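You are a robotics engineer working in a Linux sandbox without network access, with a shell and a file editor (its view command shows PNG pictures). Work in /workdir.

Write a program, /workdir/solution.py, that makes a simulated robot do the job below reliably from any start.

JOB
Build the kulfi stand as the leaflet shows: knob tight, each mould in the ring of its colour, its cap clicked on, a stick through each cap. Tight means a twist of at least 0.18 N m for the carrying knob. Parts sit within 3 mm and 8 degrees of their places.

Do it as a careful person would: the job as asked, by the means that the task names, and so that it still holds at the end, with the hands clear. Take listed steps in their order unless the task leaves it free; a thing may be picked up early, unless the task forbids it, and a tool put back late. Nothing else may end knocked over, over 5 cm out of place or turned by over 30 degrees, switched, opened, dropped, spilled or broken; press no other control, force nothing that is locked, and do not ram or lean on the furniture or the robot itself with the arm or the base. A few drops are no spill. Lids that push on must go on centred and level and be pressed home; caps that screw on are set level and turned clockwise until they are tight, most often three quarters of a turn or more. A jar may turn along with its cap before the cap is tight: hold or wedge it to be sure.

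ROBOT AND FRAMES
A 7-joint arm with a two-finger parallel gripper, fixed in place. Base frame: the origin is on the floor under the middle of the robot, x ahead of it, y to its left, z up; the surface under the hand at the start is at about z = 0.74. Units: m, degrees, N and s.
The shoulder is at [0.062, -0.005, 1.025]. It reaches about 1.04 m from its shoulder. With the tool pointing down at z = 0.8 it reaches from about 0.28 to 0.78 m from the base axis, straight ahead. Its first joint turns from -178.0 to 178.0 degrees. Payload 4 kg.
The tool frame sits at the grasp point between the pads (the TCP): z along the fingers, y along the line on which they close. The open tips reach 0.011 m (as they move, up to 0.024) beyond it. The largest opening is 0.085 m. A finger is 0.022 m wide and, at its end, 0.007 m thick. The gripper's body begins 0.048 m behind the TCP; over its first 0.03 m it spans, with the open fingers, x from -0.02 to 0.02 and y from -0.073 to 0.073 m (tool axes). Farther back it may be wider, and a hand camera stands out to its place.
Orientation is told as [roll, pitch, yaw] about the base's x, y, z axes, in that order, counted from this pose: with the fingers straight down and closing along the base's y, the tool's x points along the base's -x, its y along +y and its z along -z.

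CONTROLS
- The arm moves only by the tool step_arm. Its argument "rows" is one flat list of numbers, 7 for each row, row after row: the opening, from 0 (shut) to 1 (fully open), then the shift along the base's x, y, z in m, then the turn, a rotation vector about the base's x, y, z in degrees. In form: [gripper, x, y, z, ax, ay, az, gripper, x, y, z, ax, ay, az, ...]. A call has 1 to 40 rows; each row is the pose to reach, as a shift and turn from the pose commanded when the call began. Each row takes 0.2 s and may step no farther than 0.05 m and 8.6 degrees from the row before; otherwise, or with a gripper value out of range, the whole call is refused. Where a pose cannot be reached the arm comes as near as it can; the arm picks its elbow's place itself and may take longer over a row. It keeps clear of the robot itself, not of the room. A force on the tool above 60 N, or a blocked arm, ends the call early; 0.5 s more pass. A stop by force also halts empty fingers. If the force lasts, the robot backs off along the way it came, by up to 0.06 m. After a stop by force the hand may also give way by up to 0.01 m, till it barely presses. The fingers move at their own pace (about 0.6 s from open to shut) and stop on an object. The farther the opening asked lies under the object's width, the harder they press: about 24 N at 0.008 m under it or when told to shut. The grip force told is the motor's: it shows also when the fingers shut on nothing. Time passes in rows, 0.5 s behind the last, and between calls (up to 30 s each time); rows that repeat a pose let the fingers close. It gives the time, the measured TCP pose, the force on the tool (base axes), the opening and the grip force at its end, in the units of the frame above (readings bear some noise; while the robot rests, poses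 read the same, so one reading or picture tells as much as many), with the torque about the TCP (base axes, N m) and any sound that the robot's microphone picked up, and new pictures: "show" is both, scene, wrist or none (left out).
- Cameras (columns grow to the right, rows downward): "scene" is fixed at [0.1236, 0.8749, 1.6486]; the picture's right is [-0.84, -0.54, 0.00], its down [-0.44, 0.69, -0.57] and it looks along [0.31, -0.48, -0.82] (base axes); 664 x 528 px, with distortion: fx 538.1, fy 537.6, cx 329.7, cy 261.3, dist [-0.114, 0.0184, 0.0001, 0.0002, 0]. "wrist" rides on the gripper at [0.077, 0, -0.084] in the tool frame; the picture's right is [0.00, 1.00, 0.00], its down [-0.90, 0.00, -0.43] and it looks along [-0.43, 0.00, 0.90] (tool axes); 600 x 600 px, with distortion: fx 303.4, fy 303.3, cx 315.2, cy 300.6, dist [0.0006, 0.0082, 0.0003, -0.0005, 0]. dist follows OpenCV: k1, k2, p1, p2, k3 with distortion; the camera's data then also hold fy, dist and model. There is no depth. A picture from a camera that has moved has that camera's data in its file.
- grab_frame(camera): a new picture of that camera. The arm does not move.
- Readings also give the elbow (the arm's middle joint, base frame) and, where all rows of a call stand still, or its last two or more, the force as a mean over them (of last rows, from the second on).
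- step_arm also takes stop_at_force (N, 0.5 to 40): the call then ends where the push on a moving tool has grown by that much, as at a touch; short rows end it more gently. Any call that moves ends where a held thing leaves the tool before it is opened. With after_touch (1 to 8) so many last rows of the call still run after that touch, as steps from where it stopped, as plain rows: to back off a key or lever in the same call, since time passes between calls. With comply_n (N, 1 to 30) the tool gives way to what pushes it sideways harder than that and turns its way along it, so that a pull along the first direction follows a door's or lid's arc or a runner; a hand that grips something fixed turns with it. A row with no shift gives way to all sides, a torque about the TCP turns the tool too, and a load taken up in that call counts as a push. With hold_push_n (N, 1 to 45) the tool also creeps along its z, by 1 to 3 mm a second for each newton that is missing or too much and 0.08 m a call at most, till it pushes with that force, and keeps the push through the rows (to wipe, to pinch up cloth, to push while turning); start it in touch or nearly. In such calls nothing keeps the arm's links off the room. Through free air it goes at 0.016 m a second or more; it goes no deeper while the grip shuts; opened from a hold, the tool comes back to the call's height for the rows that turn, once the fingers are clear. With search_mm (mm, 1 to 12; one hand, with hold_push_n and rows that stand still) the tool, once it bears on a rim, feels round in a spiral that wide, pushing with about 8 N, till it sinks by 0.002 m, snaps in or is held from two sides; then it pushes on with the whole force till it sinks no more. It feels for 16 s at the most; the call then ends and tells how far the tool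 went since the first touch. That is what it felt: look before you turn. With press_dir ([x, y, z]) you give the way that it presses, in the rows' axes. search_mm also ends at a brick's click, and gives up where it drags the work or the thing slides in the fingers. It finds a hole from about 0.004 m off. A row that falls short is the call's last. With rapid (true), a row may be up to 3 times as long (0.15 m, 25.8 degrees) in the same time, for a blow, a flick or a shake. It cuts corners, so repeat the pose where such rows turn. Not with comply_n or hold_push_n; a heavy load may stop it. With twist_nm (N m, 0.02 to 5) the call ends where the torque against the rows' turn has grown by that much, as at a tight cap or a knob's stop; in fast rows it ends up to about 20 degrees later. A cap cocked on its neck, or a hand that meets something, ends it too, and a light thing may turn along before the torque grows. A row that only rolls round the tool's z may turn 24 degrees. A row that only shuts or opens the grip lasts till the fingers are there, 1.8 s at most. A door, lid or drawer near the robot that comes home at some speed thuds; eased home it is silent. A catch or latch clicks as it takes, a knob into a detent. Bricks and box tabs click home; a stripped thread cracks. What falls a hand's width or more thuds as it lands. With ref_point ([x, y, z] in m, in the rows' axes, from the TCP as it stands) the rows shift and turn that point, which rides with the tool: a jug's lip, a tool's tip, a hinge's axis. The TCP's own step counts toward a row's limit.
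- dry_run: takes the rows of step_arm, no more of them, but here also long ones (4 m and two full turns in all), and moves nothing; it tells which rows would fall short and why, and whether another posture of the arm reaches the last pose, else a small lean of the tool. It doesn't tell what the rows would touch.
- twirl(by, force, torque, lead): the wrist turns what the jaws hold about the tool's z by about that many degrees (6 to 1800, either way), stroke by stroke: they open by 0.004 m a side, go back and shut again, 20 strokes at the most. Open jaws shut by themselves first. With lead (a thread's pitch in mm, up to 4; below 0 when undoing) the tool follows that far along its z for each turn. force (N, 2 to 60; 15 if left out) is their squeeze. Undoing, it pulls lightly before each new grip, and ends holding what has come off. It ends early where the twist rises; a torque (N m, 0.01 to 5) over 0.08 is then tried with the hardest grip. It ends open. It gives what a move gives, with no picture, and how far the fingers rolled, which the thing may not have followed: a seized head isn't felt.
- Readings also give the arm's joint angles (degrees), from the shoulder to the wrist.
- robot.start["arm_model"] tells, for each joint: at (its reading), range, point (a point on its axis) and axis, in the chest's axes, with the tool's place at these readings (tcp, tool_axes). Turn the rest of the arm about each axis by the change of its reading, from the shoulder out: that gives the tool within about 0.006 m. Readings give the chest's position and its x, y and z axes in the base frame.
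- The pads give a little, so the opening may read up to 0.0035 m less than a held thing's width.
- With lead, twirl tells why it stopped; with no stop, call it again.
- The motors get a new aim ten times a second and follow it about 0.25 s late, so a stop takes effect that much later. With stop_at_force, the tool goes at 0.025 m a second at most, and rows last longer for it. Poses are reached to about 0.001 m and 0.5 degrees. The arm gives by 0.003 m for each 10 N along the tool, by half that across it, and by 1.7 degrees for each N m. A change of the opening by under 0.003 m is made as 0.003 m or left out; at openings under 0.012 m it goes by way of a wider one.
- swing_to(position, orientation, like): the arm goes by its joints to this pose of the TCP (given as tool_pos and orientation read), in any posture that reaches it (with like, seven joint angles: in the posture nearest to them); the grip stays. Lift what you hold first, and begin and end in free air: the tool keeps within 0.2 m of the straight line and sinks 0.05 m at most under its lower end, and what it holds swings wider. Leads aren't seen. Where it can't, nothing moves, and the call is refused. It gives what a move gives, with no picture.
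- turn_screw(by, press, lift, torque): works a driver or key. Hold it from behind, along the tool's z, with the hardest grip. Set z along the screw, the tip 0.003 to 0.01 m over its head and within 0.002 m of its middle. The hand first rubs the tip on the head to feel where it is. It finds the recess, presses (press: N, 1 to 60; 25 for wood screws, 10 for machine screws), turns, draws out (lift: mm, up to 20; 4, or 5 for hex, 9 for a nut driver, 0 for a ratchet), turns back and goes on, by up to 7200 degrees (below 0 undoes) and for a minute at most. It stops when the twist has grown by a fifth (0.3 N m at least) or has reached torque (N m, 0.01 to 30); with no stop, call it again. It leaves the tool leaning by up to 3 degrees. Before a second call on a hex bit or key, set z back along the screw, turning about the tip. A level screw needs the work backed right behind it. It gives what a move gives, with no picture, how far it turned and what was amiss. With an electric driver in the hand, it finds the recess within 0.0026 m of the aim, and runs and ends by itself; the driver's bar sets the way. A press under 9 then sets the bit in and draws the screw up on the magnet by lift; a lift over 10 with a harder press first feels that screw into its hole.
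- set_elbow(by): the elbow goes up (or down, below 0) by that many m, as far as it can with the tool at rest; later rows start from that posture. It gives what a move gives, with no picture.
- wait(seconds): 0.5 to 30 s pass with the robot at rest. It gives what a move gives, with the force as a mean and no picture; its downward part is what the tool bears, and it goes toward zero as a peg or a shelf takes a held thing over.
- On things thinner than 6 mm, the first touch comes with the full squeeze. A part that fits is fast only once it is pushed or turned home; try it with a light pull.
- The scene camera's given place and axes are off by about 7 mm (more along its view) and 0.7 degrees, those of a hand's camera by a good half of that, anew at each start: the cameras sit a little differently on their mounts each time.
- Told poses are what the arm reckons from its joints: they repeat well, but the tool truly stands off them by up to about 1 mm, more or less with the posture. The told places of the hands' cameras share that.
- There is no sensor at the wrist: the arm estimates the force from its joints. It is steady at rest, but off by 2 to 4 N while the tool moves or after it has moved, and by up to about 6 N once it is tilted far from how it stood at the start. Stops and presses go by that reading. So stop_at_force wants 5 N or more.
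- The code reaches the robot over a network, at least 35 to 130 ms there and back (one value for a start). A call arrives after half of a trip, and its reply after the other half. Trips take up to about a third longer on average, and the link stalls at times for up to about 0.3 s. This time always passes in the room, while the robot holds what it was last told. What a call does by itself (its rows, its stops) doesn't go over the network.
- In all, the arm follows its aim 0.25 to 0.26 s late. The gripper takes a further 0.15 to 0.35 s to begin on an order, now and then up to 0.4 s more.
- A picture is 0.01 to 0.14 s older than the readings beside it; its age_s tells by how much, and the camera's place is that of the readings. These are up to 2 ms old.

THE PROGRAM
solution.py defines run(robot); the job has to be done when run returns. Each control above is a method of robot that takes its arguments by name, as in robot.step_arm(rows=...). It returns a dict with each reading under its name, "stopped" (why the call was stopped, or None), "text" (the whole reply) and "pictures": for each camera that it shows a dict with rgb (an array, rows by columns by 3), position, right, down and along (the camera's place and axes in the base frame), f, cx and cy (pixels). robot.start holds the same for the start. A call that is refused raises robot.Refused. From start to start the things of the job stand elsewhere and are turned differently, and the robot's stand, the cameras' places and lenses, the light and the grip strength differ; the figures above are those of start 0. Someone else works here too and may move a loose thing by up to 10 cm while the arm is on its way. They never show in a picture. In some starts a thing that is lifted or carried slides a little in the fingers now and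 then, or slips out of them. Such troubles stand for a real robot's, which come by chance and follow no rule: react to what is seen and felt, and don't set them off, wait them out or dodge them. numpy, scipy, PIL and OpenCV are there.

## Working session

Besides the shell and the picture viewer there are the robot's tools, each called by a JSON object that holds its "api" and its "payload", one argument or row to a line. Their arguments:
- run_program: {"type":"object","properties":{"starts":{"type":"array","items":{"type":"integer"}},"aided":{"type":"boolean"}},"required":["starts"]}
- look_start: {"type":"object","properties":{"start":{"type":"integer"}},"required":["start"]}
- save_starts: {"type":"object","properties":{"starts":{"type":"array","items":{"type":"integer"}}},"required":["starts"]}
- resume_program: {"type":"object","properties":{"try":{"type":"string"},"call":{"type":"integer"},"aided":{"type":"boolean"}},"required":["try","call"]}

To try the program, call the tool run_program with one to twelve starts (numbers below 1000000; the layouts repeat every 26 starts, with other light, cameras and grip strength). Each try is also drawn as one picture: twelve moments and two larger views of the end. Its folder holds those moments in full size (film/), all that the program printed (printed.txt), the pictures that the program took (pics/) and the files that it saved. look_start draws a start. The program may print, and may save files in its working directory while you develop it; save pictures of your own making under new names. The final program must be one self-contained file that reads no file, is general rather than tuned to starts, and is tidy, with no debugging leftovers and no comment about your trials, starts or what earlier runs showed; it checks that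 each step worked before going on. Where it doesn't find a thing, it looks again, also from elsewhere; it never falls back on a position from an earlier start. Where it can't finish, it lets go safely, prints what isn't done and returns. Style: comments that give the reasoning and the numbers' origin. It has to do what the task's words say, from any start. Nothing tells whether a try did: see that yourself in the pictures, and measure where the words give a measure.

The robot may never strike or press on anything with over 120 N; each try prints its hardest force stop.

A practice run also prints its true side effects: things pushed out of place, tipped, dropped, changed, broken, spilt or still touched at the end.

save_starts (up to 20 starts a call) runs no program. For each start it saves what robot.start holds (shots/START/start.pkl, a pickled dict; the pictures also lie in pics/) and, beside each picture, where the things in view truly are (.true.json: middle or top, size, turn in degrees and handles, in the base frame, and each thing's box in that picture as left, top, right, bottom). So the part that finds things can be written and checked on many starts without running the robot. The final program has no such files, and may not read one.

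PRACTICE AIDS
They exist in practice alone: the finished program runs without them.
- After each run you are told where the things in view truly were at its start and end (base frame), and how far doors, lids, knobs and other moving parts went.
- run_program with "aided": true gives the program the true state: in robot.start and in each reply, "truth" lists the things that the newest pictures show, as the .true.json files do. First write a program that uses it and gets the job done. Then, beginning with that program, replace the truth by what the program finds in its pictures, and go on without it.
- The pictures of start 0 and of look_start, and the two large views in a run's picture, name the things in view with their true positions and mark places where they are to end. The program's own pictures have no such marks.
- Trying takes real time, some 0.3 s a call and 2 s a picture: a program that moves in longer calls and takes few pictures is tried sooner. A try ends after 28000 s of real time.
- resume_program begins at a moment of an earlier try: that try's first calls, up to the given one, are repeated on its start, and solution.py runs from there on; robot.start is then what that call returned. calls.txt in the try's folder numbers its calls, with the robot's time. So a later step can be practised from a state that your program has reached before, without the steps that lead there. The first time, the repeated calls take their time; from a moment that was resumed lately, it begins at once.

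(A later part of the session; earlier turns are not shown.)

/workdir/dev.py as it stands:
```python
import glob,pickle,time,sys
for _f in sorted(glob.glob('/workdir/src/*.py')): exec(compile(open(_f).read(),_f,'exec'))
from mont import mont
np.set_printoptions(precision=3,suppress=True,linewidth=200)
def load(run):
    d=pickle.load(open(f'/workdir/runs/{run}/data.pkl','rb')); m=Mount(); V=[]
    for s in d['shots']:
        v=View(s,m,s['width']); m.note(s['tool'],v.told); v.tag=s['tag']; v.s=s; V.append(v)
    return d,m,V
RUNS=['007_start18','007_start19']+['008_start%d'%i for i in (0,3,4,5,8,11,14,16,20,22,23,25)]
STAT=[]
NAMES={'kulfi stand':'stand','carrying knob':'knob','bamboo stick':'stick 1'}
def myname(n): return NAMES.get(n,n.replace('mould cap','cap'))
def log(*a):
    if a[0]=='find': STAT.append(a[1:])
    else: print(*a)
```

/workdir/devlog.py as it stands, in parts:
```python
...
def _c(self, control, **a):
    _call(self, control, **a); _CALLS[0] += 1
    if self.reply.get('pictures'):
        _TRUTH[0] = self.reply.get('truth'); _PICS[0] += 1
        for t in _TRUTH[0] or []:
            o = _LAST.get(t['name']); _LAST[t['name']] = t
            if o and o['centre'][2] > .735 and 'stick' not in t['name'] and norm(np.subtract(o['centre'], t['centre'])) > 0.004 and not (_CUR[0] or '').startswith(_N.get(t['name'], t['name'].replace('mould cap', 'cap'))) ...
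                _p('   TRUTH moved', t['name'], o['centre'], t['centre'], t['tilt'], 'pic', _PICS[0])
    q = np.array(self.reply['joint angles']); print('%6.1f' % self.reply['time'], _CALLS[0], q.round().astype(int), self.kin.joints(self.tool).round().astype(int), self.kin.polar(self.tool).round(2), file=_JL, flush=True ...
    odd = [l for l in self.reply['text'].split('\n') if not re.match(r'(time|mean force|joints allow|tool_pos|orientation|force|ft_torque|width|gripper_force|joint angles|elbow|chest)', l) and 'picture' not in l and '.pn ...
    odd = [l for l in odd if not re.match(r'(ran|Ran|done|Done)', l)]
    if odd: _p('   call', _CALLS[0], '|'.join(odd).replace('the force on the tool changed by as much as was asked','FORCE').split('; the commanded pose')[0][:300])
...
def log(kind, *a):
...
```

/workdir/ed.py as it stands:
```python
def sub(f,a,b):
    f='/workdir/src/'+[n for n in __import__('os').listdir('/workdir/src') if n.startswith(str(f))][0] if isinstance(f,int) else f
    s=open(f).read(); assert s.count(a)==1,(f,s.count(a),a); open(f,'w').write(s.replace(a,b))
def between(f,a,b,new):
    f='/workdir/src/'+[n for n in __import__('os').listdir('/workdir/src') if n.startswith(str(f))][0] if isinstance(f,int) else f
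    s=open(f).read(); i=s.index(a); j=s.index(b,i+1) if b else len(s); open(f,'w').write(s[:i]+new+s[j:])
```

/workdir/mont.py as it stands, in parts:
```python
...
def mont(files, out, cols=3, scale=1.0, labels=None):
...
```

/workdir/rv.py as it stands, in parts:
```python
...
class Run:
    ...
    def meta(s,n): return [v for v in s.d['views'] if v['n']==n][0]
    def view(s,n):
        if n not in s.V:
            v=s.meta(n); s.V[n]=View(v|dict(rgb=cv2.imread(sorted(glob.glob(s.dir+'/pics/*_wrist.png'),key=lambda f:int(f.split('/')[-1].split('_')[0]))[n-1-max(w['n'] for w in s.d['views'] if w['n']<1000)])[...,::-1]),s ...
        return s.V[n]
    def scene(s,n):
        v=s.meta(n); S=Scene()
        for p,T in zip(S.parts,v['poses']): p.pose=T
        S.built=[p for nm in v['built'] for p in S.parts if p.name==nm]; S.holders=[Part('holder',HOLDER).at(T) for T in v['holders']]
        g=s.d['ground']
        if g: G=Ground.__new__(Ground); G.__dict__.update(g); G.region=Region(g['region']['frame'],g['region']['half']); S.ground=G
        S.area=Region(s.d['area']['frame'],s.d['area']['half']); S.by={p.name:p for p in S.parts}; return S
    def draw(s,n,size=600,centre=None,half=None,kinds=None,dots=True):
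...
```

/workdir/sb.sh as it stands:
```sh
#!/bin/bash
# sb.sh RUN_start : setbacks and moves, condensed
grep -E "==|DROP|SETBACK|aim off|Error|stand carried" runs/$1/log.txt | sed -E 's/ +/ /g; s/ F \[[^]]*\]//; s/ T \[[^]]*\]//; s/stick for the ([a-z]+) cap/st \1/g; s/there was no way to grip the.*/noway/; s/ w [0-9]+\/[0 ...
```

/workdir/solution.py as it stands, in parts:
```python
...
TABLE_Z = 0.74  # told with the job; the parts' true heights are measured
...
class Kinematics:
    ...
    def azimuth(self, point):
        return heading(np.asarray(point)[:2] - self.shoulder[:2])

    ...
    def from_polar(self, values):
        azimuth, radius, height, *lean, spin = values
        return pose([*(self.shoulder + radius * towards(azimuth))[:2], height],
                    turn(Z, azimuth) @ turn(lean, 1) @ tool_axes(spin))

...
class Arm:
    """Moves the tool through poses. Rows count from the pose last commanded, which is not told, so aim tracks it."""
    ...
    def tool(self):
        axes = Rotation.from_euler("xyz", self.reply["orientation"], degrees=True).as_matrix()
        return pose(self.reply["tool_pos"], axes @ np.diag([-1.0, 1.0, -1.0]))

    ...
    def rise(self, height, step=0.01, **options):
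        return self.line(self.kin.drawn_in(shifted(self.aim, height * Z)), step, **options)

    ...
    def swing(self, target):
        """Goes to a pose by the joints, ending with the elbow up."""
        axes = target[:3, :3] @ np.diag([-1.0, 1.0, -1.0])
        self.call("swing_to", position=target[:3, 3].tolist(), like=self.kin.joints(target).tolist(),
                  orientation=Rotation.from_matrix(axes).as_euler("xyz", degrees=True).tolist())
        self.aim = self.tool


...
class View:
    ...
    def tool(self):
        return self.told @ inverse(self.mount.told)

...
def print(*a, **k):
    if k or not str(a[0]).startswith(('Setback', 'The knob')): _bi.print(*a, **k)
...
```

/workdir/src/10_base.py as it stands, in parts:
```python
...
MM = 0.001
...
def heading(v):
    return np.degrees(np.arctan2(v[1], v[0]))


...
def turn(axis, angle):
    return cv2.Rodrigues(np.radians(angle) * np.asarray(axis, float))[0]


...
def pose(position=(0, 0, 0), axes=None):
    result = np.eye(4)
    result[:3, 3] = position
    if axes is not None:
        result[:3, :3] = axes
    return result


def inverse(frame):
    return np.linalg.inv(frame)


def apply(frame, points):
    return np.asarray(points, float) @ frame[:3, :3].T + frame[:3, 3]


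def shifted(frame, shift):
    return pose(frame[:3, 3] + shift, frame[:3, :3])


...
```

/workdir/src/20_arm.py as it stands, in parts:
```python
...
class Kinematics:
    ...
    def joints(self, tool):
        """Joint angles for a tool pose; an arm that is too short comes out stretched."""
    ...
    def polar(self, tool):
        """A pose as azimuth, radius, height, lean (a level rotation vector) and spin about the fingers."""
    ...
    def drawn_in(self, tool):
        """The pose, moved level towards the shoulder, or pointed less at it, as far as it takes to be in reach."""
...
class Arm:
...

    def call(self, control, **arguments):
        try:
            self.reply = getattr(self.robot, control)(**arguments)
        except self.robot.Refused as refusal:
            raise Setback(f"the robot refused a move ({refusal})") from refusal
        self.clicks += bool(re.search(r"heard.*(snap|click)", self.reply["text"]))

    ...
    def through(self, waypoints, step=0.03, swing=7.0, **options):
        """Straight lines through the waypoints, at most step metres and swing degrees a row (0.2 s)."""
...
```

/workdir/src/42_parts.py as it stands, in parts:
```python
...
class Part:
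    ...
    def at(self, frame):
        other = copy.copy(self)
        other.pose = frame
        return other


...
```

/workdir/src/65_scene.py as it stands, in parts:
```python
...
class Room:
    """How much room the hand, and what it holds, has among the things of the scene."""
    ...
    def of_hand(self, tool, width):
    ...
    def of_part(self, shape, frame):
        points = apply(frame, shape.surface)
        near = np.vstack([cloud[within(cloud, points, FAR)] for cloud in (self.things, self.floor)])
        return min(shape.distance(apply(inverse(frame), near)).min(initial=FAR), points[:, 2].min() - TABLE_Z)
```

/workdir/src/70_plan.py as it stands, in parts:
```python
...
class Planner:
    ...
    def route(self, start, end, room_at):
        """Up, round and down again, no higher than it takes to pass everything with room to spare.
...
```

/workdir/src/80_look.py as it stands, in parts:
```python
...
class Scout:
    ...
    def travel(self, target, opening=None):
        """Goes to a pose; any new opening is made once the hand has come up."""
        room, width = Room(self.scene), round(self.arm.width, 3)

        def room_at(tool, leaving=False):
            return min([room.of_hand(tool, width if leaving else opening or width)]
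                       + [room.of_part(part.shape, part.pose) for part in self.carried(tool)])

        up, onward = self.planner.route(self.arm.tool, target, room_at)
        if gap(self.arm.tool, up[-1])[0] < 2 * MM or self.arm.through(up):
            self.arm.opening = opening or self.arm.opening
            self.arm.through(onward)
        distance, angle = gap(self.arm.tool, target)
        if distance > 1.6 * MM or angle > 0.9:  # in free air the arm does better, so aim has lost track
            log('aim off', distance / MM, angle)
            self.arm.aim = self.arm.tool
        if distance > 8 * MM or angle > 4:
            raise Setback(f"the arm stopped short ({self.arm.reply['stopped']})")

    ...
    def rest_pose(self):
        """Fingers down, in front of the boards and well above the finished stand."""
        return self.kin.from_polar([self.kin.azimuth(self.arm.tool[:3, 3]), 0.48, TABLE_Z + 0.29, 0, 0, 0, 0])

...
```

```bash
cd /workdir; sed -E 's/ +/ /g' runs/037*/joints.txt | sed -n '1,3p;9,10p;15,19p'
```

```text
 495.8 1 [-73 40 -32 128 -99 21 -19] [-50 35 0 128 -97 40 -24] [ -24.49 0.47 0.85 28.85 -34.66 0. -140.43]
 496.5 2 [-73 40 -32 128 -99 21 -19] [-50 35 0 128 -97 40 -24] [ -24.49 0.47 0.85 28.83 -34.69 0. -140.37]
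 497.9 3 [ -66 47 -23 128 -114 27 1] [ -49 44 0 129 -108 43 -10] [ -24.41 0.47 0.8 28.93 -34.73 0. -140.41]
 512.7 9 [ -31 60 -20 80 -122 -80 33] [ -20 58 0 80 43 70 -139] [-42.97 0.52 0.8 -44.69 0.68 0. -90.78]
 513.4 10 [ -31 60 -20 80 -122 -80 33] [ -20 58 0 80 43 70 -139] [-42.96 0.52 0.8 -44.59 0.77 0. -90.88]
 523.0 15 [ -32 55 -21 79 -124 -84 37] [ -20 52 0 80 42 74 -135] [-42.92 0.52 0.85 -44.59 0.72 0. -90.83]
 528.7 16 [ -80 110 -143 80 -88 -117 175] [-63 48 0 81 -34 68 73] [-45.1 0.52 0.85 33.7 1.82 0. 36.68]
 530.3 17 [ -81 108 -142 80 -90 -116 175] [-63 47 0 81 -34 69 72] [-45.03 0.52 0.86 33.57 1.79 0. 36.57]
 531.0 18 [ -81 108 -142 80 -90 -116 175] [-63 48 0 81 -34 70 72] [-45.06 0.52 0.86 34.03 2.08 0. 37.15]
 536.9 19 [ -82 107 -140 80 -91 -115 175] [-63 47 0 80 -34 70 72] [-45.12 0.52 0.86 33.95 2.05 0. 37.19]
```

```bash
cd /workdir; sed -n '1p;205,208p;221,223p' runs/037*/calls.txt | tr '\n' ';'; for f in src/{10,20}*.py; do cat $f; echo; done > solution.py; cat >> solution.py <<'E'
def run(robot):
    import pickle
    st=pickle.load(open('/workdir/runs/036_start77/dev.pkl','rb'))['start']; robot.start=dict(st,**robot.start)
    arm=Arm(robot); arm.opening=arm.width; K=arm.kin
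    def show(t): print(t,round(arm.reply['time']),np.round(arm.reply['joint angles']),arm.tool[:3,3].round(2),arm.reply['stopped'])
    show('start'); arm.rise(TABLE_Z+.29-arm.aim[2,3],0.03); show('up')
    az=K.azimuth(arm.tool[:3,3])
    for lean in (0,-25,-50):
        try: arm.swing(K.from_polar([az,0.48+0.003*abs(lean),TABLE_Z+.29,0,lean,0,0])); show(lean); break
        except Setback as e: print(lean,str(e)[:250])
E
```

```text
1 7.8 s swing_to;205 483.9 s step_arm;206 484.7 s step_arm;207 485.5 s step_arm;208 495.8 s step_arm;221 520.6 s step_arm;222 523.0 s step_arm;223 528.7 s step_arm;
```

{"api": "resume_program", "payload": {
  "try": "037_start77",
  "call": 222
}}

```text
start 77: the program ran to its end; ended at 536 s after 2 calls; force stops 0; side effects: none; picture: runs/038_start77/film.png
truly, at the start (base frame, m): kulfi stand middle [0.694, 0.113, 0.806], turned -87.0 degrees; drip dish middle [0.743, 0.306, 0.759], turned -90.0 degrees; holder plate middle [0.529, 0.455, 0.765], turned -153.0 degrees; spacer tube middle [0.613, -0.166, 0.771], turned -102.0 degrees; red mould middle [0.765, -0.183, 0.786], turned -90.0 degrees; bamboo stick middle [0.58, -0.043, 0.812], turned -90.0 degrees; yellow mould middle [0.678, -0.225, 0.786], turned -157.0 degrees; bamboo stick middle [0.58, -0.078, 0.812], turned -90.0 degrees; green mould middle [0.69, -0.329, 0.758], turned 177.0 degrees; bamboo stick middle [0.58, -0.113, 0.812], turned -90.0 degrees; blue mould middle [0.765, -0.113, 0.786], turned -90.0 degrees; bamboo stick middle [0.58, -0.148, 0.812], turned -90.0 degrees; carrying knob middle [0.453, -0.043, 0.756], turned 146.0 degrees; red mould cap middle [0.68, -0.043, 0.76], turned -90.0 degrees; yellow mould cap middle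 [0.829, -0.248, 0.755], turned -85.0 degrees; green mould cap middle [0.68, -0.113, 0.76], turned -90.0 degrees
truly, at the end (base frame, m): kulfi stand middle [0.694, 0.113, 0.806], turned -87.0 degrees; drip dish middle [0.695, 0.114, 0.759], turned 93.0 degrees; holder plate middle [0.695, 0.113, 0.807], turned -88.0 degrees; spacer tube middle [0.695, 0.113, 0.838], turned 90.0 degrees; red mould middle [0.765, -0.183, 0.786], turned -90.0 degrees; bamboo stick middle [0.58, -0.043, 0.812], turned -90.0 degrees; yellow mould middle [0.678, -0.225, 0.786], turned -157.0 degrees; bamboo stick middle [0.58, -0.078, 0.812], turned -90.0 degrees; green mould middle [0.69, -0.329, 0.758], turned 177.0 degrees; bamboo stick middle [0.58, -0.113, 0.812], turned -90.0 degrees; blue mould middle [0.765, -0.113, 0.786], turned -90.0 degrees; bamboo stick middle [0.58, -0.148, 0.812], turned -90.0 degrees; carrying knob middle [0.432, -0.359, 0.757], turned 136.0 degrees; red mould cap middle [0.68, -0.043, 0.76], turned -90.0 degrees; yellow mould cap middle [0.829, -0.248, 0.755], turned -85.0 degrees; green mould cap middle [0.68, -0.113, 0.76], turned -90.0 degrees
start 523 [ -32.   55.  -21.   79. -124.  -84.   37.] [ 0.44 -0.35  0.85] None
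up 525 [ -32.   42.  -23.   68. -128. -100.   54.] [ 0.44 -0.35  1.03] None
0 536 [-44.  24.  -1.  78.   0.  77.   0.] [ 0.41 -0.33  1.03] None
```

```bash
cd /workdir; cat > e.py <<'E'
from ed import *
sub(20,'''    def call(self, control''','''    def astray(self):
        """Whether the arm has left its working posture: it picks its elbow's place itself, and its wrist may flip."""
        return np.abs(self.reply["joint angles"] - self.kin.joints(self.tool)).max() > 70

    def call(self, control''')
sub(80,'''        up, onward = self.planner.route(self.arm.tool, target, room_at)
''','''        if self.arm.astray():
            log('astray')
            self.arm.through(self.planner.route(self.arm.tool, self.rest_pose(), room_at)[0])
            self.arm.swing(self.rest_pose())
        up, onward = self.planner.route(self.arm.tool, target, room_at)
''')
E
python e.py; for s in 72 76 79; do echo "#$s"; ./sb.sh 036_start$s 9 16 1500; done
```

```text
#72
DROP drip dish [ 0.32 -0.61 0.93];! dev drop;drip dish final 3.8 s-30 c49;aim off 1.61 0.13;holder plate final 1.9 s0 c69;spacer tube final 1.8 s-8 c88;knob final 1.3 s4 c106;blue mould final 1.0 s0 c199;DROP blue mould [ 0.3 -0.62 1. ];! dev drop;blue mould final inf c221;stand carried [-17.42 98.95 12.93] [-17.36 98.48 0. ];blue mould final 4.8 s68 c239;aim off 1.67 0.21;green mould final 1.7 s12 c257;aim off 412.73 104.89;! the arm stopped short (stopped in row 6: the held thing left the tool; the commanded pose is now the measured one);green mould final 4.4 s-60 c278;red mould final 1.0 s0 c296;yellow mould final 1.0 s0 c315;DROP yellow mould [ 0.3 -0.46 0.97];! dev drop;yellow mould final 3.5 s23 c338;blue cap final 2.4 s0 c356;DROP blue cap [ 0.38 -0.5 0.94];! dev drop;blue cap final inf c379;! noway;blue cap final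 inf c388;! noway;blue cap final inf c397;! noway;aim off 1.64 0.1;green cap final 2.4 s0 c406;aim off 2.02 0.24;red cap final 2.4 s0 c431;yellow cap final 3.5 s16 c454;blue cap final inf c476;! noway;blue cap final inf c486;! noway;--;DROP st green [ 0.28 -0.51 1.02];! dev drop;st green REST 3.5 s90 c554;aim off 1.61 0.28;! the st green is not in the fingers;st green REST 4.0 s90 c577;st green final 2.1 s-23 c595;aim off 109.89 30.05;! the arm stopped short (stopped in row 11: the held thing left the tool; the commanded pose is now the measured one);st red final 0.5 s0 c619;DROP st red [ 0.21 -0.48 1.04];! dev drop;st red final 3.8 s-52 c642;st yellow final 0

#76
DROP spacer tube [ 0.29 -0.63 0.94];! dev drop;spacer tube final inf c87;stand carried [-11.9 139.81 14.36] [-12.2 139.47 0. ];! the stand is not where it was;spacer tube final inf c107;stand carried [ 7.75 2.42 16.96] [8.66 5. 0. ];spacer tube final inf c126;stand carried [7.13 3.94 9.66] [8.66 5. 0. ];aim off 3.23 0.38;spacer tube final inf c145;stand carried [10.89 -2.02 13.96] [10. 0. 0.];spacer tube final inf c164;stand carried [ 15.78 -11.72 13.56] [ 16.38 -11.47 0. ];spacer tube final inf c184;stand carried [ 9.43 4.51 12.26] [8.66 5. 0. ];spacer tube final inf c203;--;DROP red cap [ 0.4 -0.6 0.94];! dev drop;red cap final inf c408;! noway;red cap final inf c417;! noway;red cap final inf c426;! noway;yellow cap final 4.0 s16 c435;DROP yellow cap [ 0.13 -0.74 0.94];! dev drop;yellow cap REST 2.9 s30 c457;yellow cap final 3.2 s-12 c470;! the yellow cap has slid in the fingers;aim off 2.23 0.48;! the yellow cap has slid in the fingers;aim off 2.18 0.3;aim off 1.7 0.35;2 ! the yellow cap has slid in the fingers;aim off 1.61 0.35;! the yellow cap has slid in the fingers;aim off 1.8 0.24;red cap final inf c529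;! noway;red cap REST 10.3 s105 c539;red cap final 2.4 s0 c563;--;DROP st red [ 0.34 -0.59 0.98];! dev drop;st red REST 4.0 s-82 c745;! the st red is not in the fingers;st red REST 3.0 s-90 c772;! the st red is not in the fingers;st red REST 3.6 s90 c794;! the fingers met something on the way to the st red;st yellow final 0.4 s0 c810;st red REST 3.6 s-90 c825;! the st r

#79
DROP drip dish [0.69 0.3 0.97];! dev drop;drip dish final 3.3 s-30 c49;holder plate final 2.4 s16 c66;spacer tube final 1.6 s0 c86;DROP spacer tube [0.65 0.18 0.94];! dev drop;spacer tube final inf c135;stand carried [-66.48 -24.08 10.72] [-65.78 -23.94 0. ];spacer tube final 3.5 s-60 c154;! something has been moved;spacer tube final inf c168;! noway;spacer tube final inf c177;! noway;spacer tube final 4.4 s-45 c186;! the spacer tube is not in the fingers;spacer tube final 5.8 s-45 c205;! the fingers met something on the way to the spacer tube;spacer tube REST 4.9 s-60 c221;! the spacer tube is not in the fingers;spacer tube REST 6.3 s-45 c240;--;DROP yellow cap [0.6 0.11 0.89];! dev drop;yellow cap final 2.5 s0 c472;st blue final 0.5 s0 c494;st green final 0.5 s0 c509;st red final 0.5 s0 c524;DROP st red [0.55 0.16 0.98];! dev drop;st red REST 5.5 s-90 c547;! the st red is not in the fingers;st red REST 3.2 s-82 c595;st red final 2.4 s-30 c611;st yellow final 0.4 s0 c628;stand carried [65.56 24.38 12.22] [65.78 23.94 -0. ];aim off 2.02 0.19;spacer tube final inf c663;! noway;spacer tube REST 4.7 s60 c672;! something has been moved;spacer tube final inf c684;stand carried [-65.18 -24.27 11.42] [-65.78 -23.94 0. ];aim off 1.88 0.23;spacer tube final 2.9 s23 c704;
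```

```bash
cd /workdir; cat > e1.py <<'E'
from rv import *
R=Run('036_start73'); v=R.meta(71); S=R.scene(71); P=Planner(S,R.K); V=R.view(71); T=V.tool; h=S.by[v['held'][0]].at(v['held'][1]); room=Room(S); w=v['width']
F=pose(S.stand.pose[:3,3],turn(Z,R.K.azimuth(S.stand.middle))); q=inverse(F)@T@h.pose; print(apply(q,h.shape.middle)/MM,heading(q[:3,2]),R.K.polar(T))
for z in (0,.02,.04,.06,.08,.1,.14,.18):
    t=R.K.drawn_in(shifted(T,z*Z)); print(z,R.K.joints(t).round(),(t-T)[:3,3]/MM,round(room.of_hand(t,w)/MM,1),round(room.of_part(h.shape,t@h.pose)/MM,1))
E
export OMP_NUM_THREADS=1 OPENBLAS_NUM_THREADS=1; python e1.py
```

```text
[  20.004 -104.531   25.122] 152.38675649834315 [-72.256   0.691   0.782   1.453   5.029   0.    -17.975]
0 [-73.  75.   0.  23.  -1.  87. -17.] [0. 0. 0.] 9.3 2.9
0.02 [-73.  74.   0.  21.  -1.  90. -17.] [ 0.  0. 20.] 18.1 -5.4
0.04 [-73.  74.   0.  19.  -1.  93. -17.] [ 0.  0. 40.] 20.0 -5.3
0.06 [-73.  74.   0.  15.  -1.  96. -17.] [ 0.  0. 60.] 20.0 4.1
0.08 [-73.  72.   0.  14.  -1.  98. -17.] [-0.883  2.867 80.   ] 20.0 14.6
0.1 [-73.  71.   0.  14.  -1. 100. -18.] [ -2.208   7.168 100.   ] 20.0 20.0
0.14 [-73.  67.   0.  14.  -1. 103. -18.] [ -5.298  17.203 140.   ] 20.0 20.0
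0.18 [-73.  65.   0.  13.  -1. 107. -18.] [ -8.83   28.671 180.   ] 20.0 20.0
```

```bash
cd /workdir; f(){ sed -E 's/ +/ /g; s/ T \[[^]]*\]//; s/stick for the/st/; s/^ ?[0-9.]+ //' | cut -c1-130; }; grep -A60 "== spacer.*call 87" runs/036_start76/log.txt | grep -E "stand|find" | head -14 | f; echo; for c in 745 772 794 825; do grep -A9 "== stick.*call $c" runs/036_start76/log.txt | grep -E "==|grasp|closed|call|close pic" | grep -v "seen 1.0\|seen 0.[89]"| f; done; grep -A9 "== stick.*call 554" runs/036_start72/log.txt | grep -E "==|grasp|closed|call|close pic" | f;  grep -A9 "== stick.*call 547" runs/036_start79/log.txt | grep -E "==|grasp|closed|call|close pic" | f
```

```text
stand pic 27 [-0.1 0.1 -0.1 0. 0. -0.1] sup 0.87/0.87 seen 1.1 err [-0.2 0. -0.1] tilt 0.0/0
z 148.0 F [-0.2 0.8 1. ] w 7.6 stand gripped [0.2 0.11 0.76]
z 161.7 F [ 0.8 -1. -0.5] w 0.0 stand lifted [ 0.4 -0.39 14.46]
z 161.6 F [-0.4 0.3 -0.4] w 0.0 stand carried [-11.9 139.81 14.36] [-12.2 139.47 0. ]
z 142.8 F [-0.7 -0.1 0. ] w 0.0 stand down [-11.9 138.81 -4.44]
stand pic 28 [ 0.2 -0.1 0.1 0. 0. 0.1] sup 0.04/0.08 seen 1.1 err [-11.7 138.1 0.1] tilt 0.0/0
SETBACK the stand is not where it was F [ 1. 0.8 -1. ]
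find holder plate [0.53 0.9 0.98 4. ] [ 359. -635. 807.] err [-0.6 0.2 0. ] tilt 0.9/1 pic 32
find spacer tube [0.29 0.8 0.97 3.64] [ 266. -662. 748.] err [-0.6 -0.5 0.2] tilt 90.0/90 pic 32
stand pic 33 [-0.4 -0.3 -0. 0. 0. 0.1] sup 0.88/0.88 seen 1.1 err [-0.3 -0.4 -0. ] tilt 0.0/0
z 147.1 F [-0.4 0.3 1.5] w 7.6 stand gripped [ 0.15 0.02 -0.14]
z 153.9 F [ 0.4 0.7 -11.1] w 7.6 stand lifted [ 0.35 -0.38 6.66]
z 164.2 F [ 1.4 -0.3 0.3] w 0.0 stand carried [ 7.75 2.42 16.96] [8.66 5. 0. ]
z 160.4 F [0.7 0.1 0.3] w 0.0 stand down [ 9.15 4.52 13.16]

== st red cap REST cost 4.0 slant -82 w 5/19 tcp [ 24. 0. 123.] call 745
call 746 stops so far: 2
call 747 stops so far: 2
call 748 stops so far: 2
call 749 stops so far: 2
close pic 207 [-0. 0.2 -0.1 0. 0. -0.1] sup 0.81/0.80 seen 2.0 err [-0.4 0.3 -0.9] tilt 90.0/90 0.99
call 750 stops so far: 2
at grasp [0.22 0.47 0.65] F [-0.1 -1.6 -1.2]
call 751 stops so far: 2
== st red cap REST cost 3.0 slant -90 w 5/19 tcp [23. 0. 84.] call 772
call 773 stops so far: 2
call 774 stops so far: 2
call 775 stops so far: 2
call 776 stops so far: 2
close pic 214 [-0.1 0.1 -0.4 0. 0. -0.1] sup 0.86/0.86 seen 2.0 err [-0.1 -0.5 -1.3] tilt 90.0/90 0.97
call 777 stops so far: 2
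at grasp [ 0.64 -0.33 2.89] F [-1.6 -0.9 4.1]
call 778 stops so far: 2
== st red cap REST cost 3.6 slant 90 w 5/19 tcp [-23. 0. 106.] call 794
call 795 stops so far: 2
call 796 stops so far: 2
call 797 stops so far: 2
call 798 stops so far: 2
close pic 220 [-0.1 0.2 0.2 0. 0. 0. ] sup 0.81/0.82 seen 2.0 err [-0.4 0.2 -1.1] tilt 90.0/90 0.97
call 799 stops so far: 2|stopped in row 4: FORCE
at grasp [-0.12 -0.22 8.3 ] F [ 0.2 1.1 -0.3]
call 800 stops so far: 2
== st red cap REST cost 3.6 slant -90 w 5/11 tcp [23. 0. 62.] call 825
call 826 stops so far: 2
call 827 stops so far: 2
call 828 stops so far: 2
call 829 stops so far: 2
close pic 230 [-0.1 0.1 0.2 0. 0. -0.1] sup 0.87/0.87 seen 2.0 err [-0.4 0.4 -0.9] tilt 90.0/90 0.97
call 830 stops so far: 2
at grasp [0.1 0.98 2.88] F [-2.1 1.8 4.7]
call 831 stops so far: 2
== st green cap REST cost 3.5 slant 90 w 5/19 tcp [-22. 0. 106.] call 554
close pic 143 [ 0.7 0.2 -0. -0.1 -0. -0.6] sup 0.54/0.63 seen 1.0 err [-0.4 -1.8 8.9] tilt 80.9/90 0.88
close pic 144 [ 0.5 0.1 0.6 -0.3 -0.3 -0.2] sup 0.55/0.62 seen 2.0 err [ 0.1 -1.7 9.4] tilt 81.3/90 0.87
at grasp [ 0.02 -0.09 -0.96] F [ 0. -1.2 0.4]
closed 5.6 21.3 F [-0.1 -0.3 3.9]
call 563 stopped in row 5: the held thing left the tool
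== st red cap REST cost 5.5 slant -90 w 5/19 tcp [ 25. 0. 106.] call 547
close pic 161 [-0.6 0.2 0.1 0. 0. -0.1] sup 0.39/0.37 seen 1.0 err [ 21.1 109.9 -71.9] tilt 90.0/0 0.28
close pic 162 [-0.1 -0.1 -0.2 0. 0. -0. ] sup 0.34/0.34 seen 2.0 err [ 21.1 109.8 -72.1] tilt 90.0/0 0.24
at grasp [-0.31 0.2 -0.52] F [-0.9 1.6 0.7]
```

```bash
cd /workdir; cat > e2.py <<'E'
from rv import *
ims=[]
for name,c,k in (('036_start76',87,-2),('036_start76',107,-2),('036_start76',203,-2),('036_start72',379,-2),('036_start76',408,-2),('036_start79',168,-2),('036_start79',193,-1),('036_start79',211,-1)):
    R=Run(name); n=[w['n'] for w in R.d['views'] if w['n']<1000 and w['call']<=c][k]; ims.append(R.draw(n,400)[:300])
mont(ims,'v/a.png',4)
E
python e2.py
```

```text
(no output)
```

View /workdir/v/a.png

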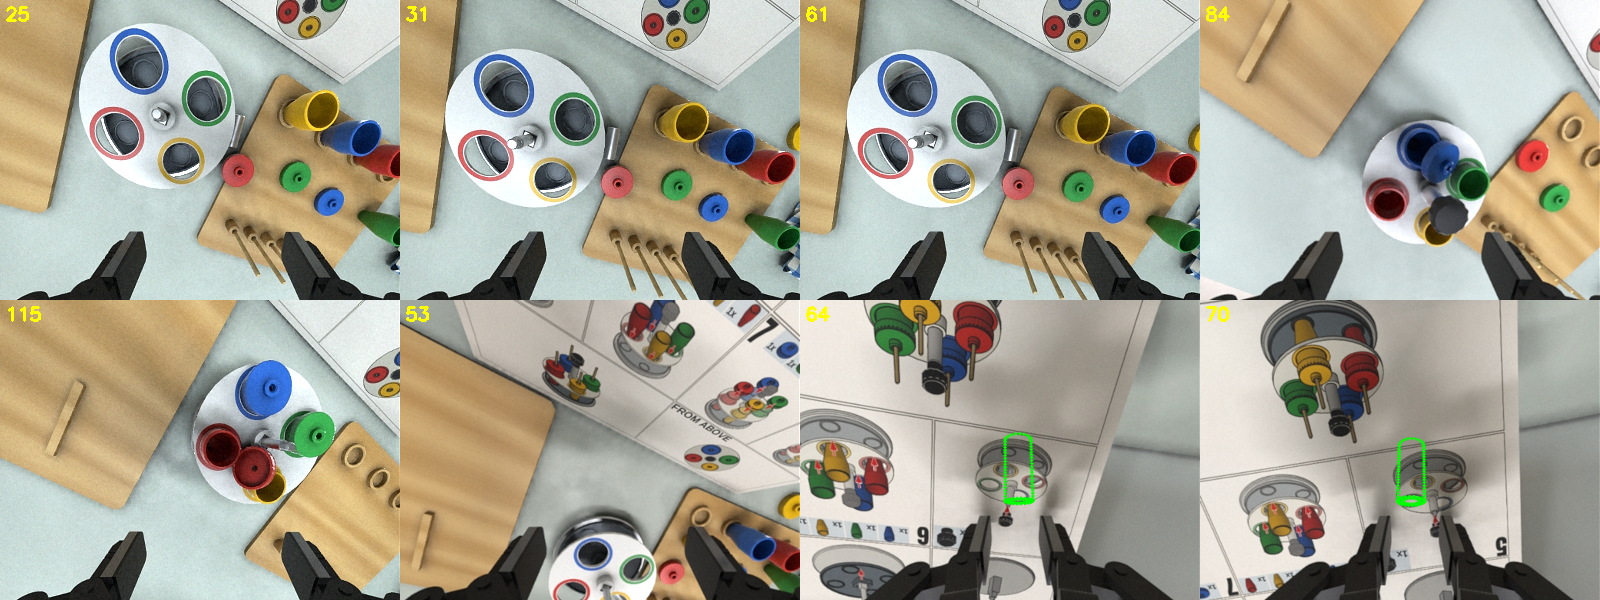

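```bash
cd /workdir; sed -n 93,275p src/55_search.py; grep "find spacer" runs/036_start79/log.txt | sed -E 's/ +/ /g' | cut -c1-120 | head -12; sed -i "s/(time|mean force|/(time|stops so far|mean force|/" devlog.py
```

```text
def resting_guesses(part, views, region, step, axes, highest):
    """Middles and axes for every likely place and way of resting, with the underside between the table and highest."""
    shape = part.shape
    axes = np.array(resting_axes(shape) if axes is None else axes)
    depths = -((shape.surface - shape.middle) @ np.c_[norm(axes[:, :2]), 0 * axes[:, 2], axes[:, 2]].T).min(0)
    levels = np.arange(TABLE_Z + depths.min(), highest + depths.max(), 5 * MM)
    resting = (levels[:, None] - depths > TABLE_Z - 3 * MM) & (levels[:, None] - depths < highest)
    for z, fitting in zip(levels[resting.any(1)], resting[resting.any(1)]):
        places = likely_places(part, views, region.grid(step, z).reshape(-1, 3))
        yield np.repeat(places, fitting.sum(), axis=0), np.tile(axes[fitting], (len(places), 1))


@cached
def wood_lines(view):
    """Straight edges of something wooden, each as the rays to its two ends, in the camera's frame."""
    red = np.uint8(np.clip(150 * balanced(view)[..., 0], 0, 255))
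    blue = np.uint8(np.clip(200 * balanced(view)[..., 2], 0, 255))
    found = [cv2.createLineSegmentDetector().detect(image)[0] for image in (red, blue)]
    ends = np.vstack([np.zeros((1, 2, 2))] + [lines.reshape(-1, 2, 2) for lines in found if lines is not None])
    lens = np.array([[view.focal[0], 0, view.centre[0]], [0, view.focal[1], view.centre[1]], [0, 0, 1]])
    rays = unit(np.insert(cv2.undistortPoints(ends.reshape(-1, 1, 2), lens, view.dist).reshape(-1, 2, 2), 2, 1, axis=2))
    return rays[(norm(ends[:, 0] - ends[:, 1]) > 20) & (pick(paint_gaps(view, "wood"), ends.mean(1)) < 3)]


def line_guesses(views, region):
    """Middles and axes for a stick at any slant and height: where a line of one view meets a line of another."""
    for first, second in itertools.permutations(views, 2):
        rays, others = (wood_lines(view) @ view.camera[:3, :3].T for view in (first, second))
        normals = np.cross(others[:, 0], others[:, 1])
        depths = normals @ (second.eye - first.eye) / (rays @ normals.T + 1e-12)
        a, b = np.moveaxis(first.eye + depths[..., None] * rays[:, :, None], 1, 0)
        cosines = np.einsum("ijk,jek->ije", unit((a + b) / 2 - second.eye), others)
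        meet = ((cosines.min(2) > (others[:, 0] * others[:, 1]).sum(1)) & (norm(a - b) < 1.1 * STICK.height)
                & (np.abs(a[..., 2] - TABLE_Z - 0.09) < 0.095) & region.holds(a))
        for end, way in ((a[meet], unit(b - a)[meet]), (b[meet], unit(a - b)[meet])):
            yield end + STICK.height / 2 * way, way * np.where(way[:, 2:] < 0, -1, 1)


def rough_poses(part, views, region, others, count, axes=None, highest=TABLE_Z + 20 * MM, before=()):
    """The best guesses at the part's pose: all are scored, then the best are jittered and scored ever more strictly.

    Edges of the boards look much like a fallen stick, so for that, what the views before its fall show does not count.
    """
    shape, rng = part.shape, np.random.default_rng(0)
    step = 6 * MM if shape.radius > 50 * MM else 4 * MM if part.plain else 3 * MM
    fallen_stick = shape is STICK and axes is None
    guesses = [*resting_guesses(part, views, region, step, axes, highest), *line_guesses(views * fallen_stick, region)]
    middles, ups = map(np.vstack, zip(*guesses))
    scores = template_scores(part, views, middles, ups, step)
    kept = np.flatnonzero(scores > 0.03)
    kept = kept[vacant(middles[kept], others)]
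    middles, ups, scores = middles[kept], ups[kept], scores[kept]
    if fallen_stick:
        scores -= np.maximum(template_scores(part, before, middles, ups, step), 0) * (ups[:, 2] < 0.97)
    chosen = strongest(middles, scores, 8 * count + 8, 1.2 * step)
    middles, ups, scores = middles[chosen], ups[chosen], scores[chosen]
    for size in step * np.array([0.8, 0.6, 0.45, 0.3, 0.2]) if chosen else ():
        jitter = rng.normal(0, 0.7 * size, (2, len(middles), 60, 3)) * (np.arange(60) > 0)[:, None]
        middles, ups = middles[:, None] + jitter[0], unit(ups[:, None] + 1.5 * jitter[1] / shape.bound)
        scores = template_scores(part, views, middles.reshape(-1, 3), ups.reshape(-1, 3), size).reshape(-1, 60)
        best = np.arange(len(scores)), scores.argmax(1)
        middles, ups, scores = middles[best], ups[best], scores[best] * vacant(middles[best], others)
    return [(pose(middles[i] - shape.height / 2 * ups[i], shortest_turn(Z, ups[i])), scores[i])
            for i in strongest(middles, scores, count, 12 * MM)]


class Region:
    """A rectangle of the table: a level frame and the half sizes along its x and y."""

    def __init__(self, frame, half):
        self.frame, self.half = frame, np.array(half)

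    def grid(self, step, z):
        x, y = np.meshgrid(*[np.arange(-half, half + step / 2, step) for half in self.half], indexing="ij")
        return apply(self.frame, np.stack([x, y, np.full_like(x, z - self.frame[2, 3])], -1))

    def holds(self, point):
        return (np.abs(apply(inverse(self.frame), point)[..., :2]) < self.half).all(-1)

    def grown(self, by):
        return Region(self.frame, self.half + by)


def best_spin(part, views, others):
    """The pose turned about its axis so that square sides, dimples and coloured rings lie where they show."""
    def score(frame):
        matches = [Match.of_part(part.at(frame), view, 2, others) for view in views]
        return sum((match.support(1.2) - CHANCE).sum() for match in matches)

    def turned(frame, angles):
        return [frame @ pose(axes=turn(Z, angle)) for angle in angles]

    best = max(turned(part.pose, range(0, 90, 4)), key=score)
    if part.shape is PLATE:
        best = max(turned(best, range(0, 360, 90)), key=lambda frame: paint_share(part.at(frame), views, others))
    return best


def paint_share(part, views, others=()):
    """How much of what should have the part's paint does."""
    if part.shape is PLATE:
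        patches = [(colour, loop(24.7 * MM, 5 * MM, False, np.array(at) * MM)[0])
                   for colour, at in zip(COLOURS, RING_PLACES)]
    elif part.shape is SPACER:  # its side mirrors what is around, but its ends are grey
        patches = [("grey", loop(7.2 * MM, SPACER.height * (part.pose[2, 2] > 0), False)[0])]
    elif part.shape is STAND:
        patches = [("grey", loop(50 * MM, 10 * MM, False)[0])]
    else:
        patches = [(part.paints[-1], part.shape.middle + 0.75 * (part.shape.surface[::5] - part.shape.middle))]
    found = [np.zeros(0)]
    for view, (paint, points) in itertools.product(views, patches):
        points = apply(part.pose, points)
        found.append(pick(paint_gaps(view, paint), view.project(points[in_sight(view, points, others)])) <= 1)
    return np.concatenate(found).sum() / (sum(map(len, found)) + 1)


def showing(part, views, count=6):
    """The nearest views that show some of the part."""
    points = apply(part.pose, part.shape.surface[::len(part.shape.surface) // 30])
    views = [view for view in views
             if norm(view.eye - part.middle) < view.range and in_sight(view, points).mean() > 0.3]
    return sorted(views, key=lambda view: norm(view.eye - part.middle))[:count]


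def settle(part, views, others):
    """The close fit of a loose part. What is nearly level is taken as level, unless a tilt fits clearly better."""
    spin = 4 * part.shape.keyed
    if stands_in_holder(part):
        part = part.at(pose([*part.middle[:2], BOARD_Z]))
        part = Fit(part, views, (4, 4, 0, 0, 0, 0), [*others, holder_of(part)], wide=True).part
        return Fit(part, views, (2, 2, 0.3, 1, 1, 0), [*others, holder_of(part)])
    free = track(part, views, (3, 3, 3, 4, 4, spin), (3, 3, 3, 6, 6, spin), others, axes=part.pose[:3, :3])
    lying = abs(free.part.tilt - 90) < 3.5  # a stick with one end on a board slopes by more
    if 30 < free.part.tilt < 150 and not lying:
        return free
    axis = free.pose[:3, 2]
    level = turned_about(free.pose, free.part.middle, shortest_turn(axis, unit(axis * (1 - Z if lying else Z))))
    flat = Fit(part.at(level), views, (3, 3, 3, 0, 0, 4 if lying else spin), others)
    return flat if flat.support > free.support - 0.04 else free


def hole_brightness(cap, views):
    """How bright the pictures are at the upper end of the cap's hole, which ought to be dark."""
    end = apply(cap.pose, (CAP.height if cap.tilt < 90 else CAP.hollow[1]) * Z)
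    return np.mean([sample(smooth(view), view.project(end)).max() for view in views])


def holds_up(fit, views, others):
    """Real parts have over half of their edges met, and most of their paint."""
    return fit.support > 0.45 and fit.seen > 1.3 and paint_share(fit.part, views, others) > 0.55


def find(part, views, region, others, **search):
    """The pose of the best guess that holds up in a close fit, or None."""
    for frame, score in rough_poses(part, views, region, others, 4, **search):
        guess = part.at(frame)
        near = showing(guess, views)
        if score < 0.1 or len(near) < 2:
            continue
        guesses = [guess]
        if part.shape.keyed:
            guess = Fit(guess, near, (3, 3, 3, 3, 3, 0), others).part
            guesses = [guess.at(best_spin(guess, near[:4], others))]
        elif part.shape is CAP:  # its body, 11 mm high, looks much the same either way up
            guesses.append(guess.at(frame @ pose(11 * MM * Z, turn(X, 180))))
        fit = min((settle(guess, near, others) for guess in guesses), key=lambda fit: hole_brightness(fit.part, near))
        log('find', part.name, score, fit.support, paint_share(fit.part, near, others), fit.seen, fit.part)
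        if holds_up(fit, near, others) and vacant([fit.part.middle], others)[0]:
            return fit.pose
    return None


def find_on_carrier(part, views, others):
    """The pose of a part that was let go over its seat, and has slid home or caught on a gate; or None."""
    fits = []
    for height in (0, *part.gates):
        guess = part.at(shifted(seat_of(part), height * Z))
        near = showing(guess, views, 4)
        if len(near) > 1:
            guess = guess.at(best_spin(guess, near, others)) if part.shape.keyed else guess
            fit = track(guess, near, (1, 1, 1, 1, 1, 3 * part.shape.keyed), (1.5, 1.5, 3, 4, 4, 0), others)
            fits += [fit] * bool(holds_up(fit, near, others))
    return max(fits, key=lambda fit: fit.support).pose if fits else None
 71.8 find spacer tube [0.38 0.68 0.99 5. ] [ 544. -104. 771.] err [-0.2 0.3 -0. ] tilt 0.0/0 pic 10
 274.5 find spacer tube [0.24 0.62 0.96 0.84] [606. 164. 763.] err [ 0.7 0.4 -1.8] tilt 102.6/97 pic 32
 274.5 find spacer tube [0.18 0.38 0. 1.43] [539. 38. 775.] err [ -66.4 -126.1 10. ] tilt 0.0/97 pic 32
 274.5 find spacer tube [0.17 0.41 0.02 2.66] [816. 136. 765.] err [210.7 -27.8 0.2] tilt 107.6/97 pic 32
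 274.5 find spacer tube [0.12 0.42 0. 2.74] [811. 94. 766.] err [206.3 -70.3 0.6] tilt 107.6/97 pic 32
 274.5 find spacer tube [0.23 0.62 0.96 0.84] [605. 164. 766.] err [0.5 0.5 1. ] tilt 99.5/97 pic 32
 274.5 find spacer tube [0.19 0.43 0.88 1.8 ] [820. 118. 781.] err [214.5 -45.8 16.3] tilt 102.7/97 pic 32
 274.5 find spacer tube [0.18 0.37 0. 1.96] [536. 33. 766.] err [ -68.9 -130.7 1.4] tilt 6.8/97 pic 32
 274.5 find spacer tube [0.17 0.65 0.97 0.65] [609. 173. 794.] err [ 4. 9.3 28.5] tilt 98.3/97 pic 32
 369.1 find spacer tube [0.22 0.54 0.98 2. ] [923. 158. 758.] err [318.1 -5.9 -6.9] tilt 83.2/97 pic 42
 433.3 find spacer tube [0.18 0.45 0.98 1.61] [765. 244. 763.] err [226. 102.4 -1.6] tilt 90.0/97 pic 48
 463.4 find spacer tube [0.14 0.49 0.65 4. ] [799. 328. 755.] err [260.1 185.9 -10.4] tilt 84.1/97 pic 54
```

```bash
cd /workdir && ls && wc -l src/* && cat mk.sh fin.py ed.py
```

```text
__pycache__
bak
base0.py
chk.py
collect.py
dev.py
devlog.py
dm.py
drop.py
e.py
e1.py
e2.py
e3.py
ed.py
fin.py
final.py
lg.sh
mem.py
mk.sh
mock.py
mont.py
pics
pl.py
r0.txt
r1.txt
reg.py
res.py
res2.py
runs
rv.py
sb.sh
shots
sm.py
solution.py
src
st.py
start0
t1.py
t10.py
t11.py
t12.py
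t13.py
t14.py
t15.py
t16.py
t17.py
t18.py
t19.py
t1b.py
t2.py
t20.py
t21.py
t22.py
t23.py
t24.py
t25.py
t26.py
t3.py
t30.py
t31.py
t32.py
t33.py
t34.py
t35.py
t4.py
t40.py
t41.py
t42.py
t43.py
t44.py
t45.py
t46.py
t47.py
t48.py
t49.py
t5.py
t50.py
t51.py
t52.py
t53.py
t54.py
t55.py
t55b.py
t55c.py
t56.py
t57.py
t6.py
t60.py
t61.py
t62.py
t7.py
t8.py
t9.py
tl.sh
tl2.sh
top.py
v
     7 src/05_head.py
   121 src/10_base.py
   166 src/20_arm.py
    81 src/30_view.py
   132 src/40_shape.py
   103 src/42_parts.py
    72 src/44_hand.py
   116 src/46_maps.py
   188 src/50_fit.py
   275 src/55_search.py
    58 src/58_calib.py
    94 src/60_ground.py
   196 src/65_scene.py
   306 src/70_plan.py
   142 src/80_look.py
   513 src/90_build.py
  2570 total
#!/bin/bash
cd /workdir; for f in src/*.py; do cat $f; echo; echo; done > solution.py; cat devlog.py >> solution.py; python -m py_compile solution.py
"""Builds the final solution.py: src without the log calls."""
import glob,re,sys
files=sorted(glob.glob('src/*.py'))
txt=''
for f in files:
    s=open(f).read().rstrip('\n')+'\n'
    txt+=s+('' if '05_' in f else '\n\n')
lines=[l for l in txt.rstrip('\n').split('\n') if not re.match(r"\s+log\(",l) and 'near.other, far.other' not in l]
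open(sys.argv[1] if len(sys.argv)>1 else 'solution.py','w').write('\n'.join(lines)+'\n')
def sub(f,a,b):
    f='/workdir/src/'+[n for n in __import__('os').listdir('/workdir/src') if n.startswith(str(f))][0] if isinstance(f,int) else f
    s=open(f).read(); assert s.count(a)==1,(f,s.count(a),a); open(f,'w').write(s.replace(a,b))
def between(f,a,b,new):
    f='/workdir/src/'+[n for n in __import__('os').listdir('/workdir/src') if n.startswith(str(f))][0] if isinstance(f,int) else f
    s=open(f).read(); i=s.index(a); j=s.index(b,i+1) if b else len(s); open(f,'w').write(s[:i]+new+s[j:])
```

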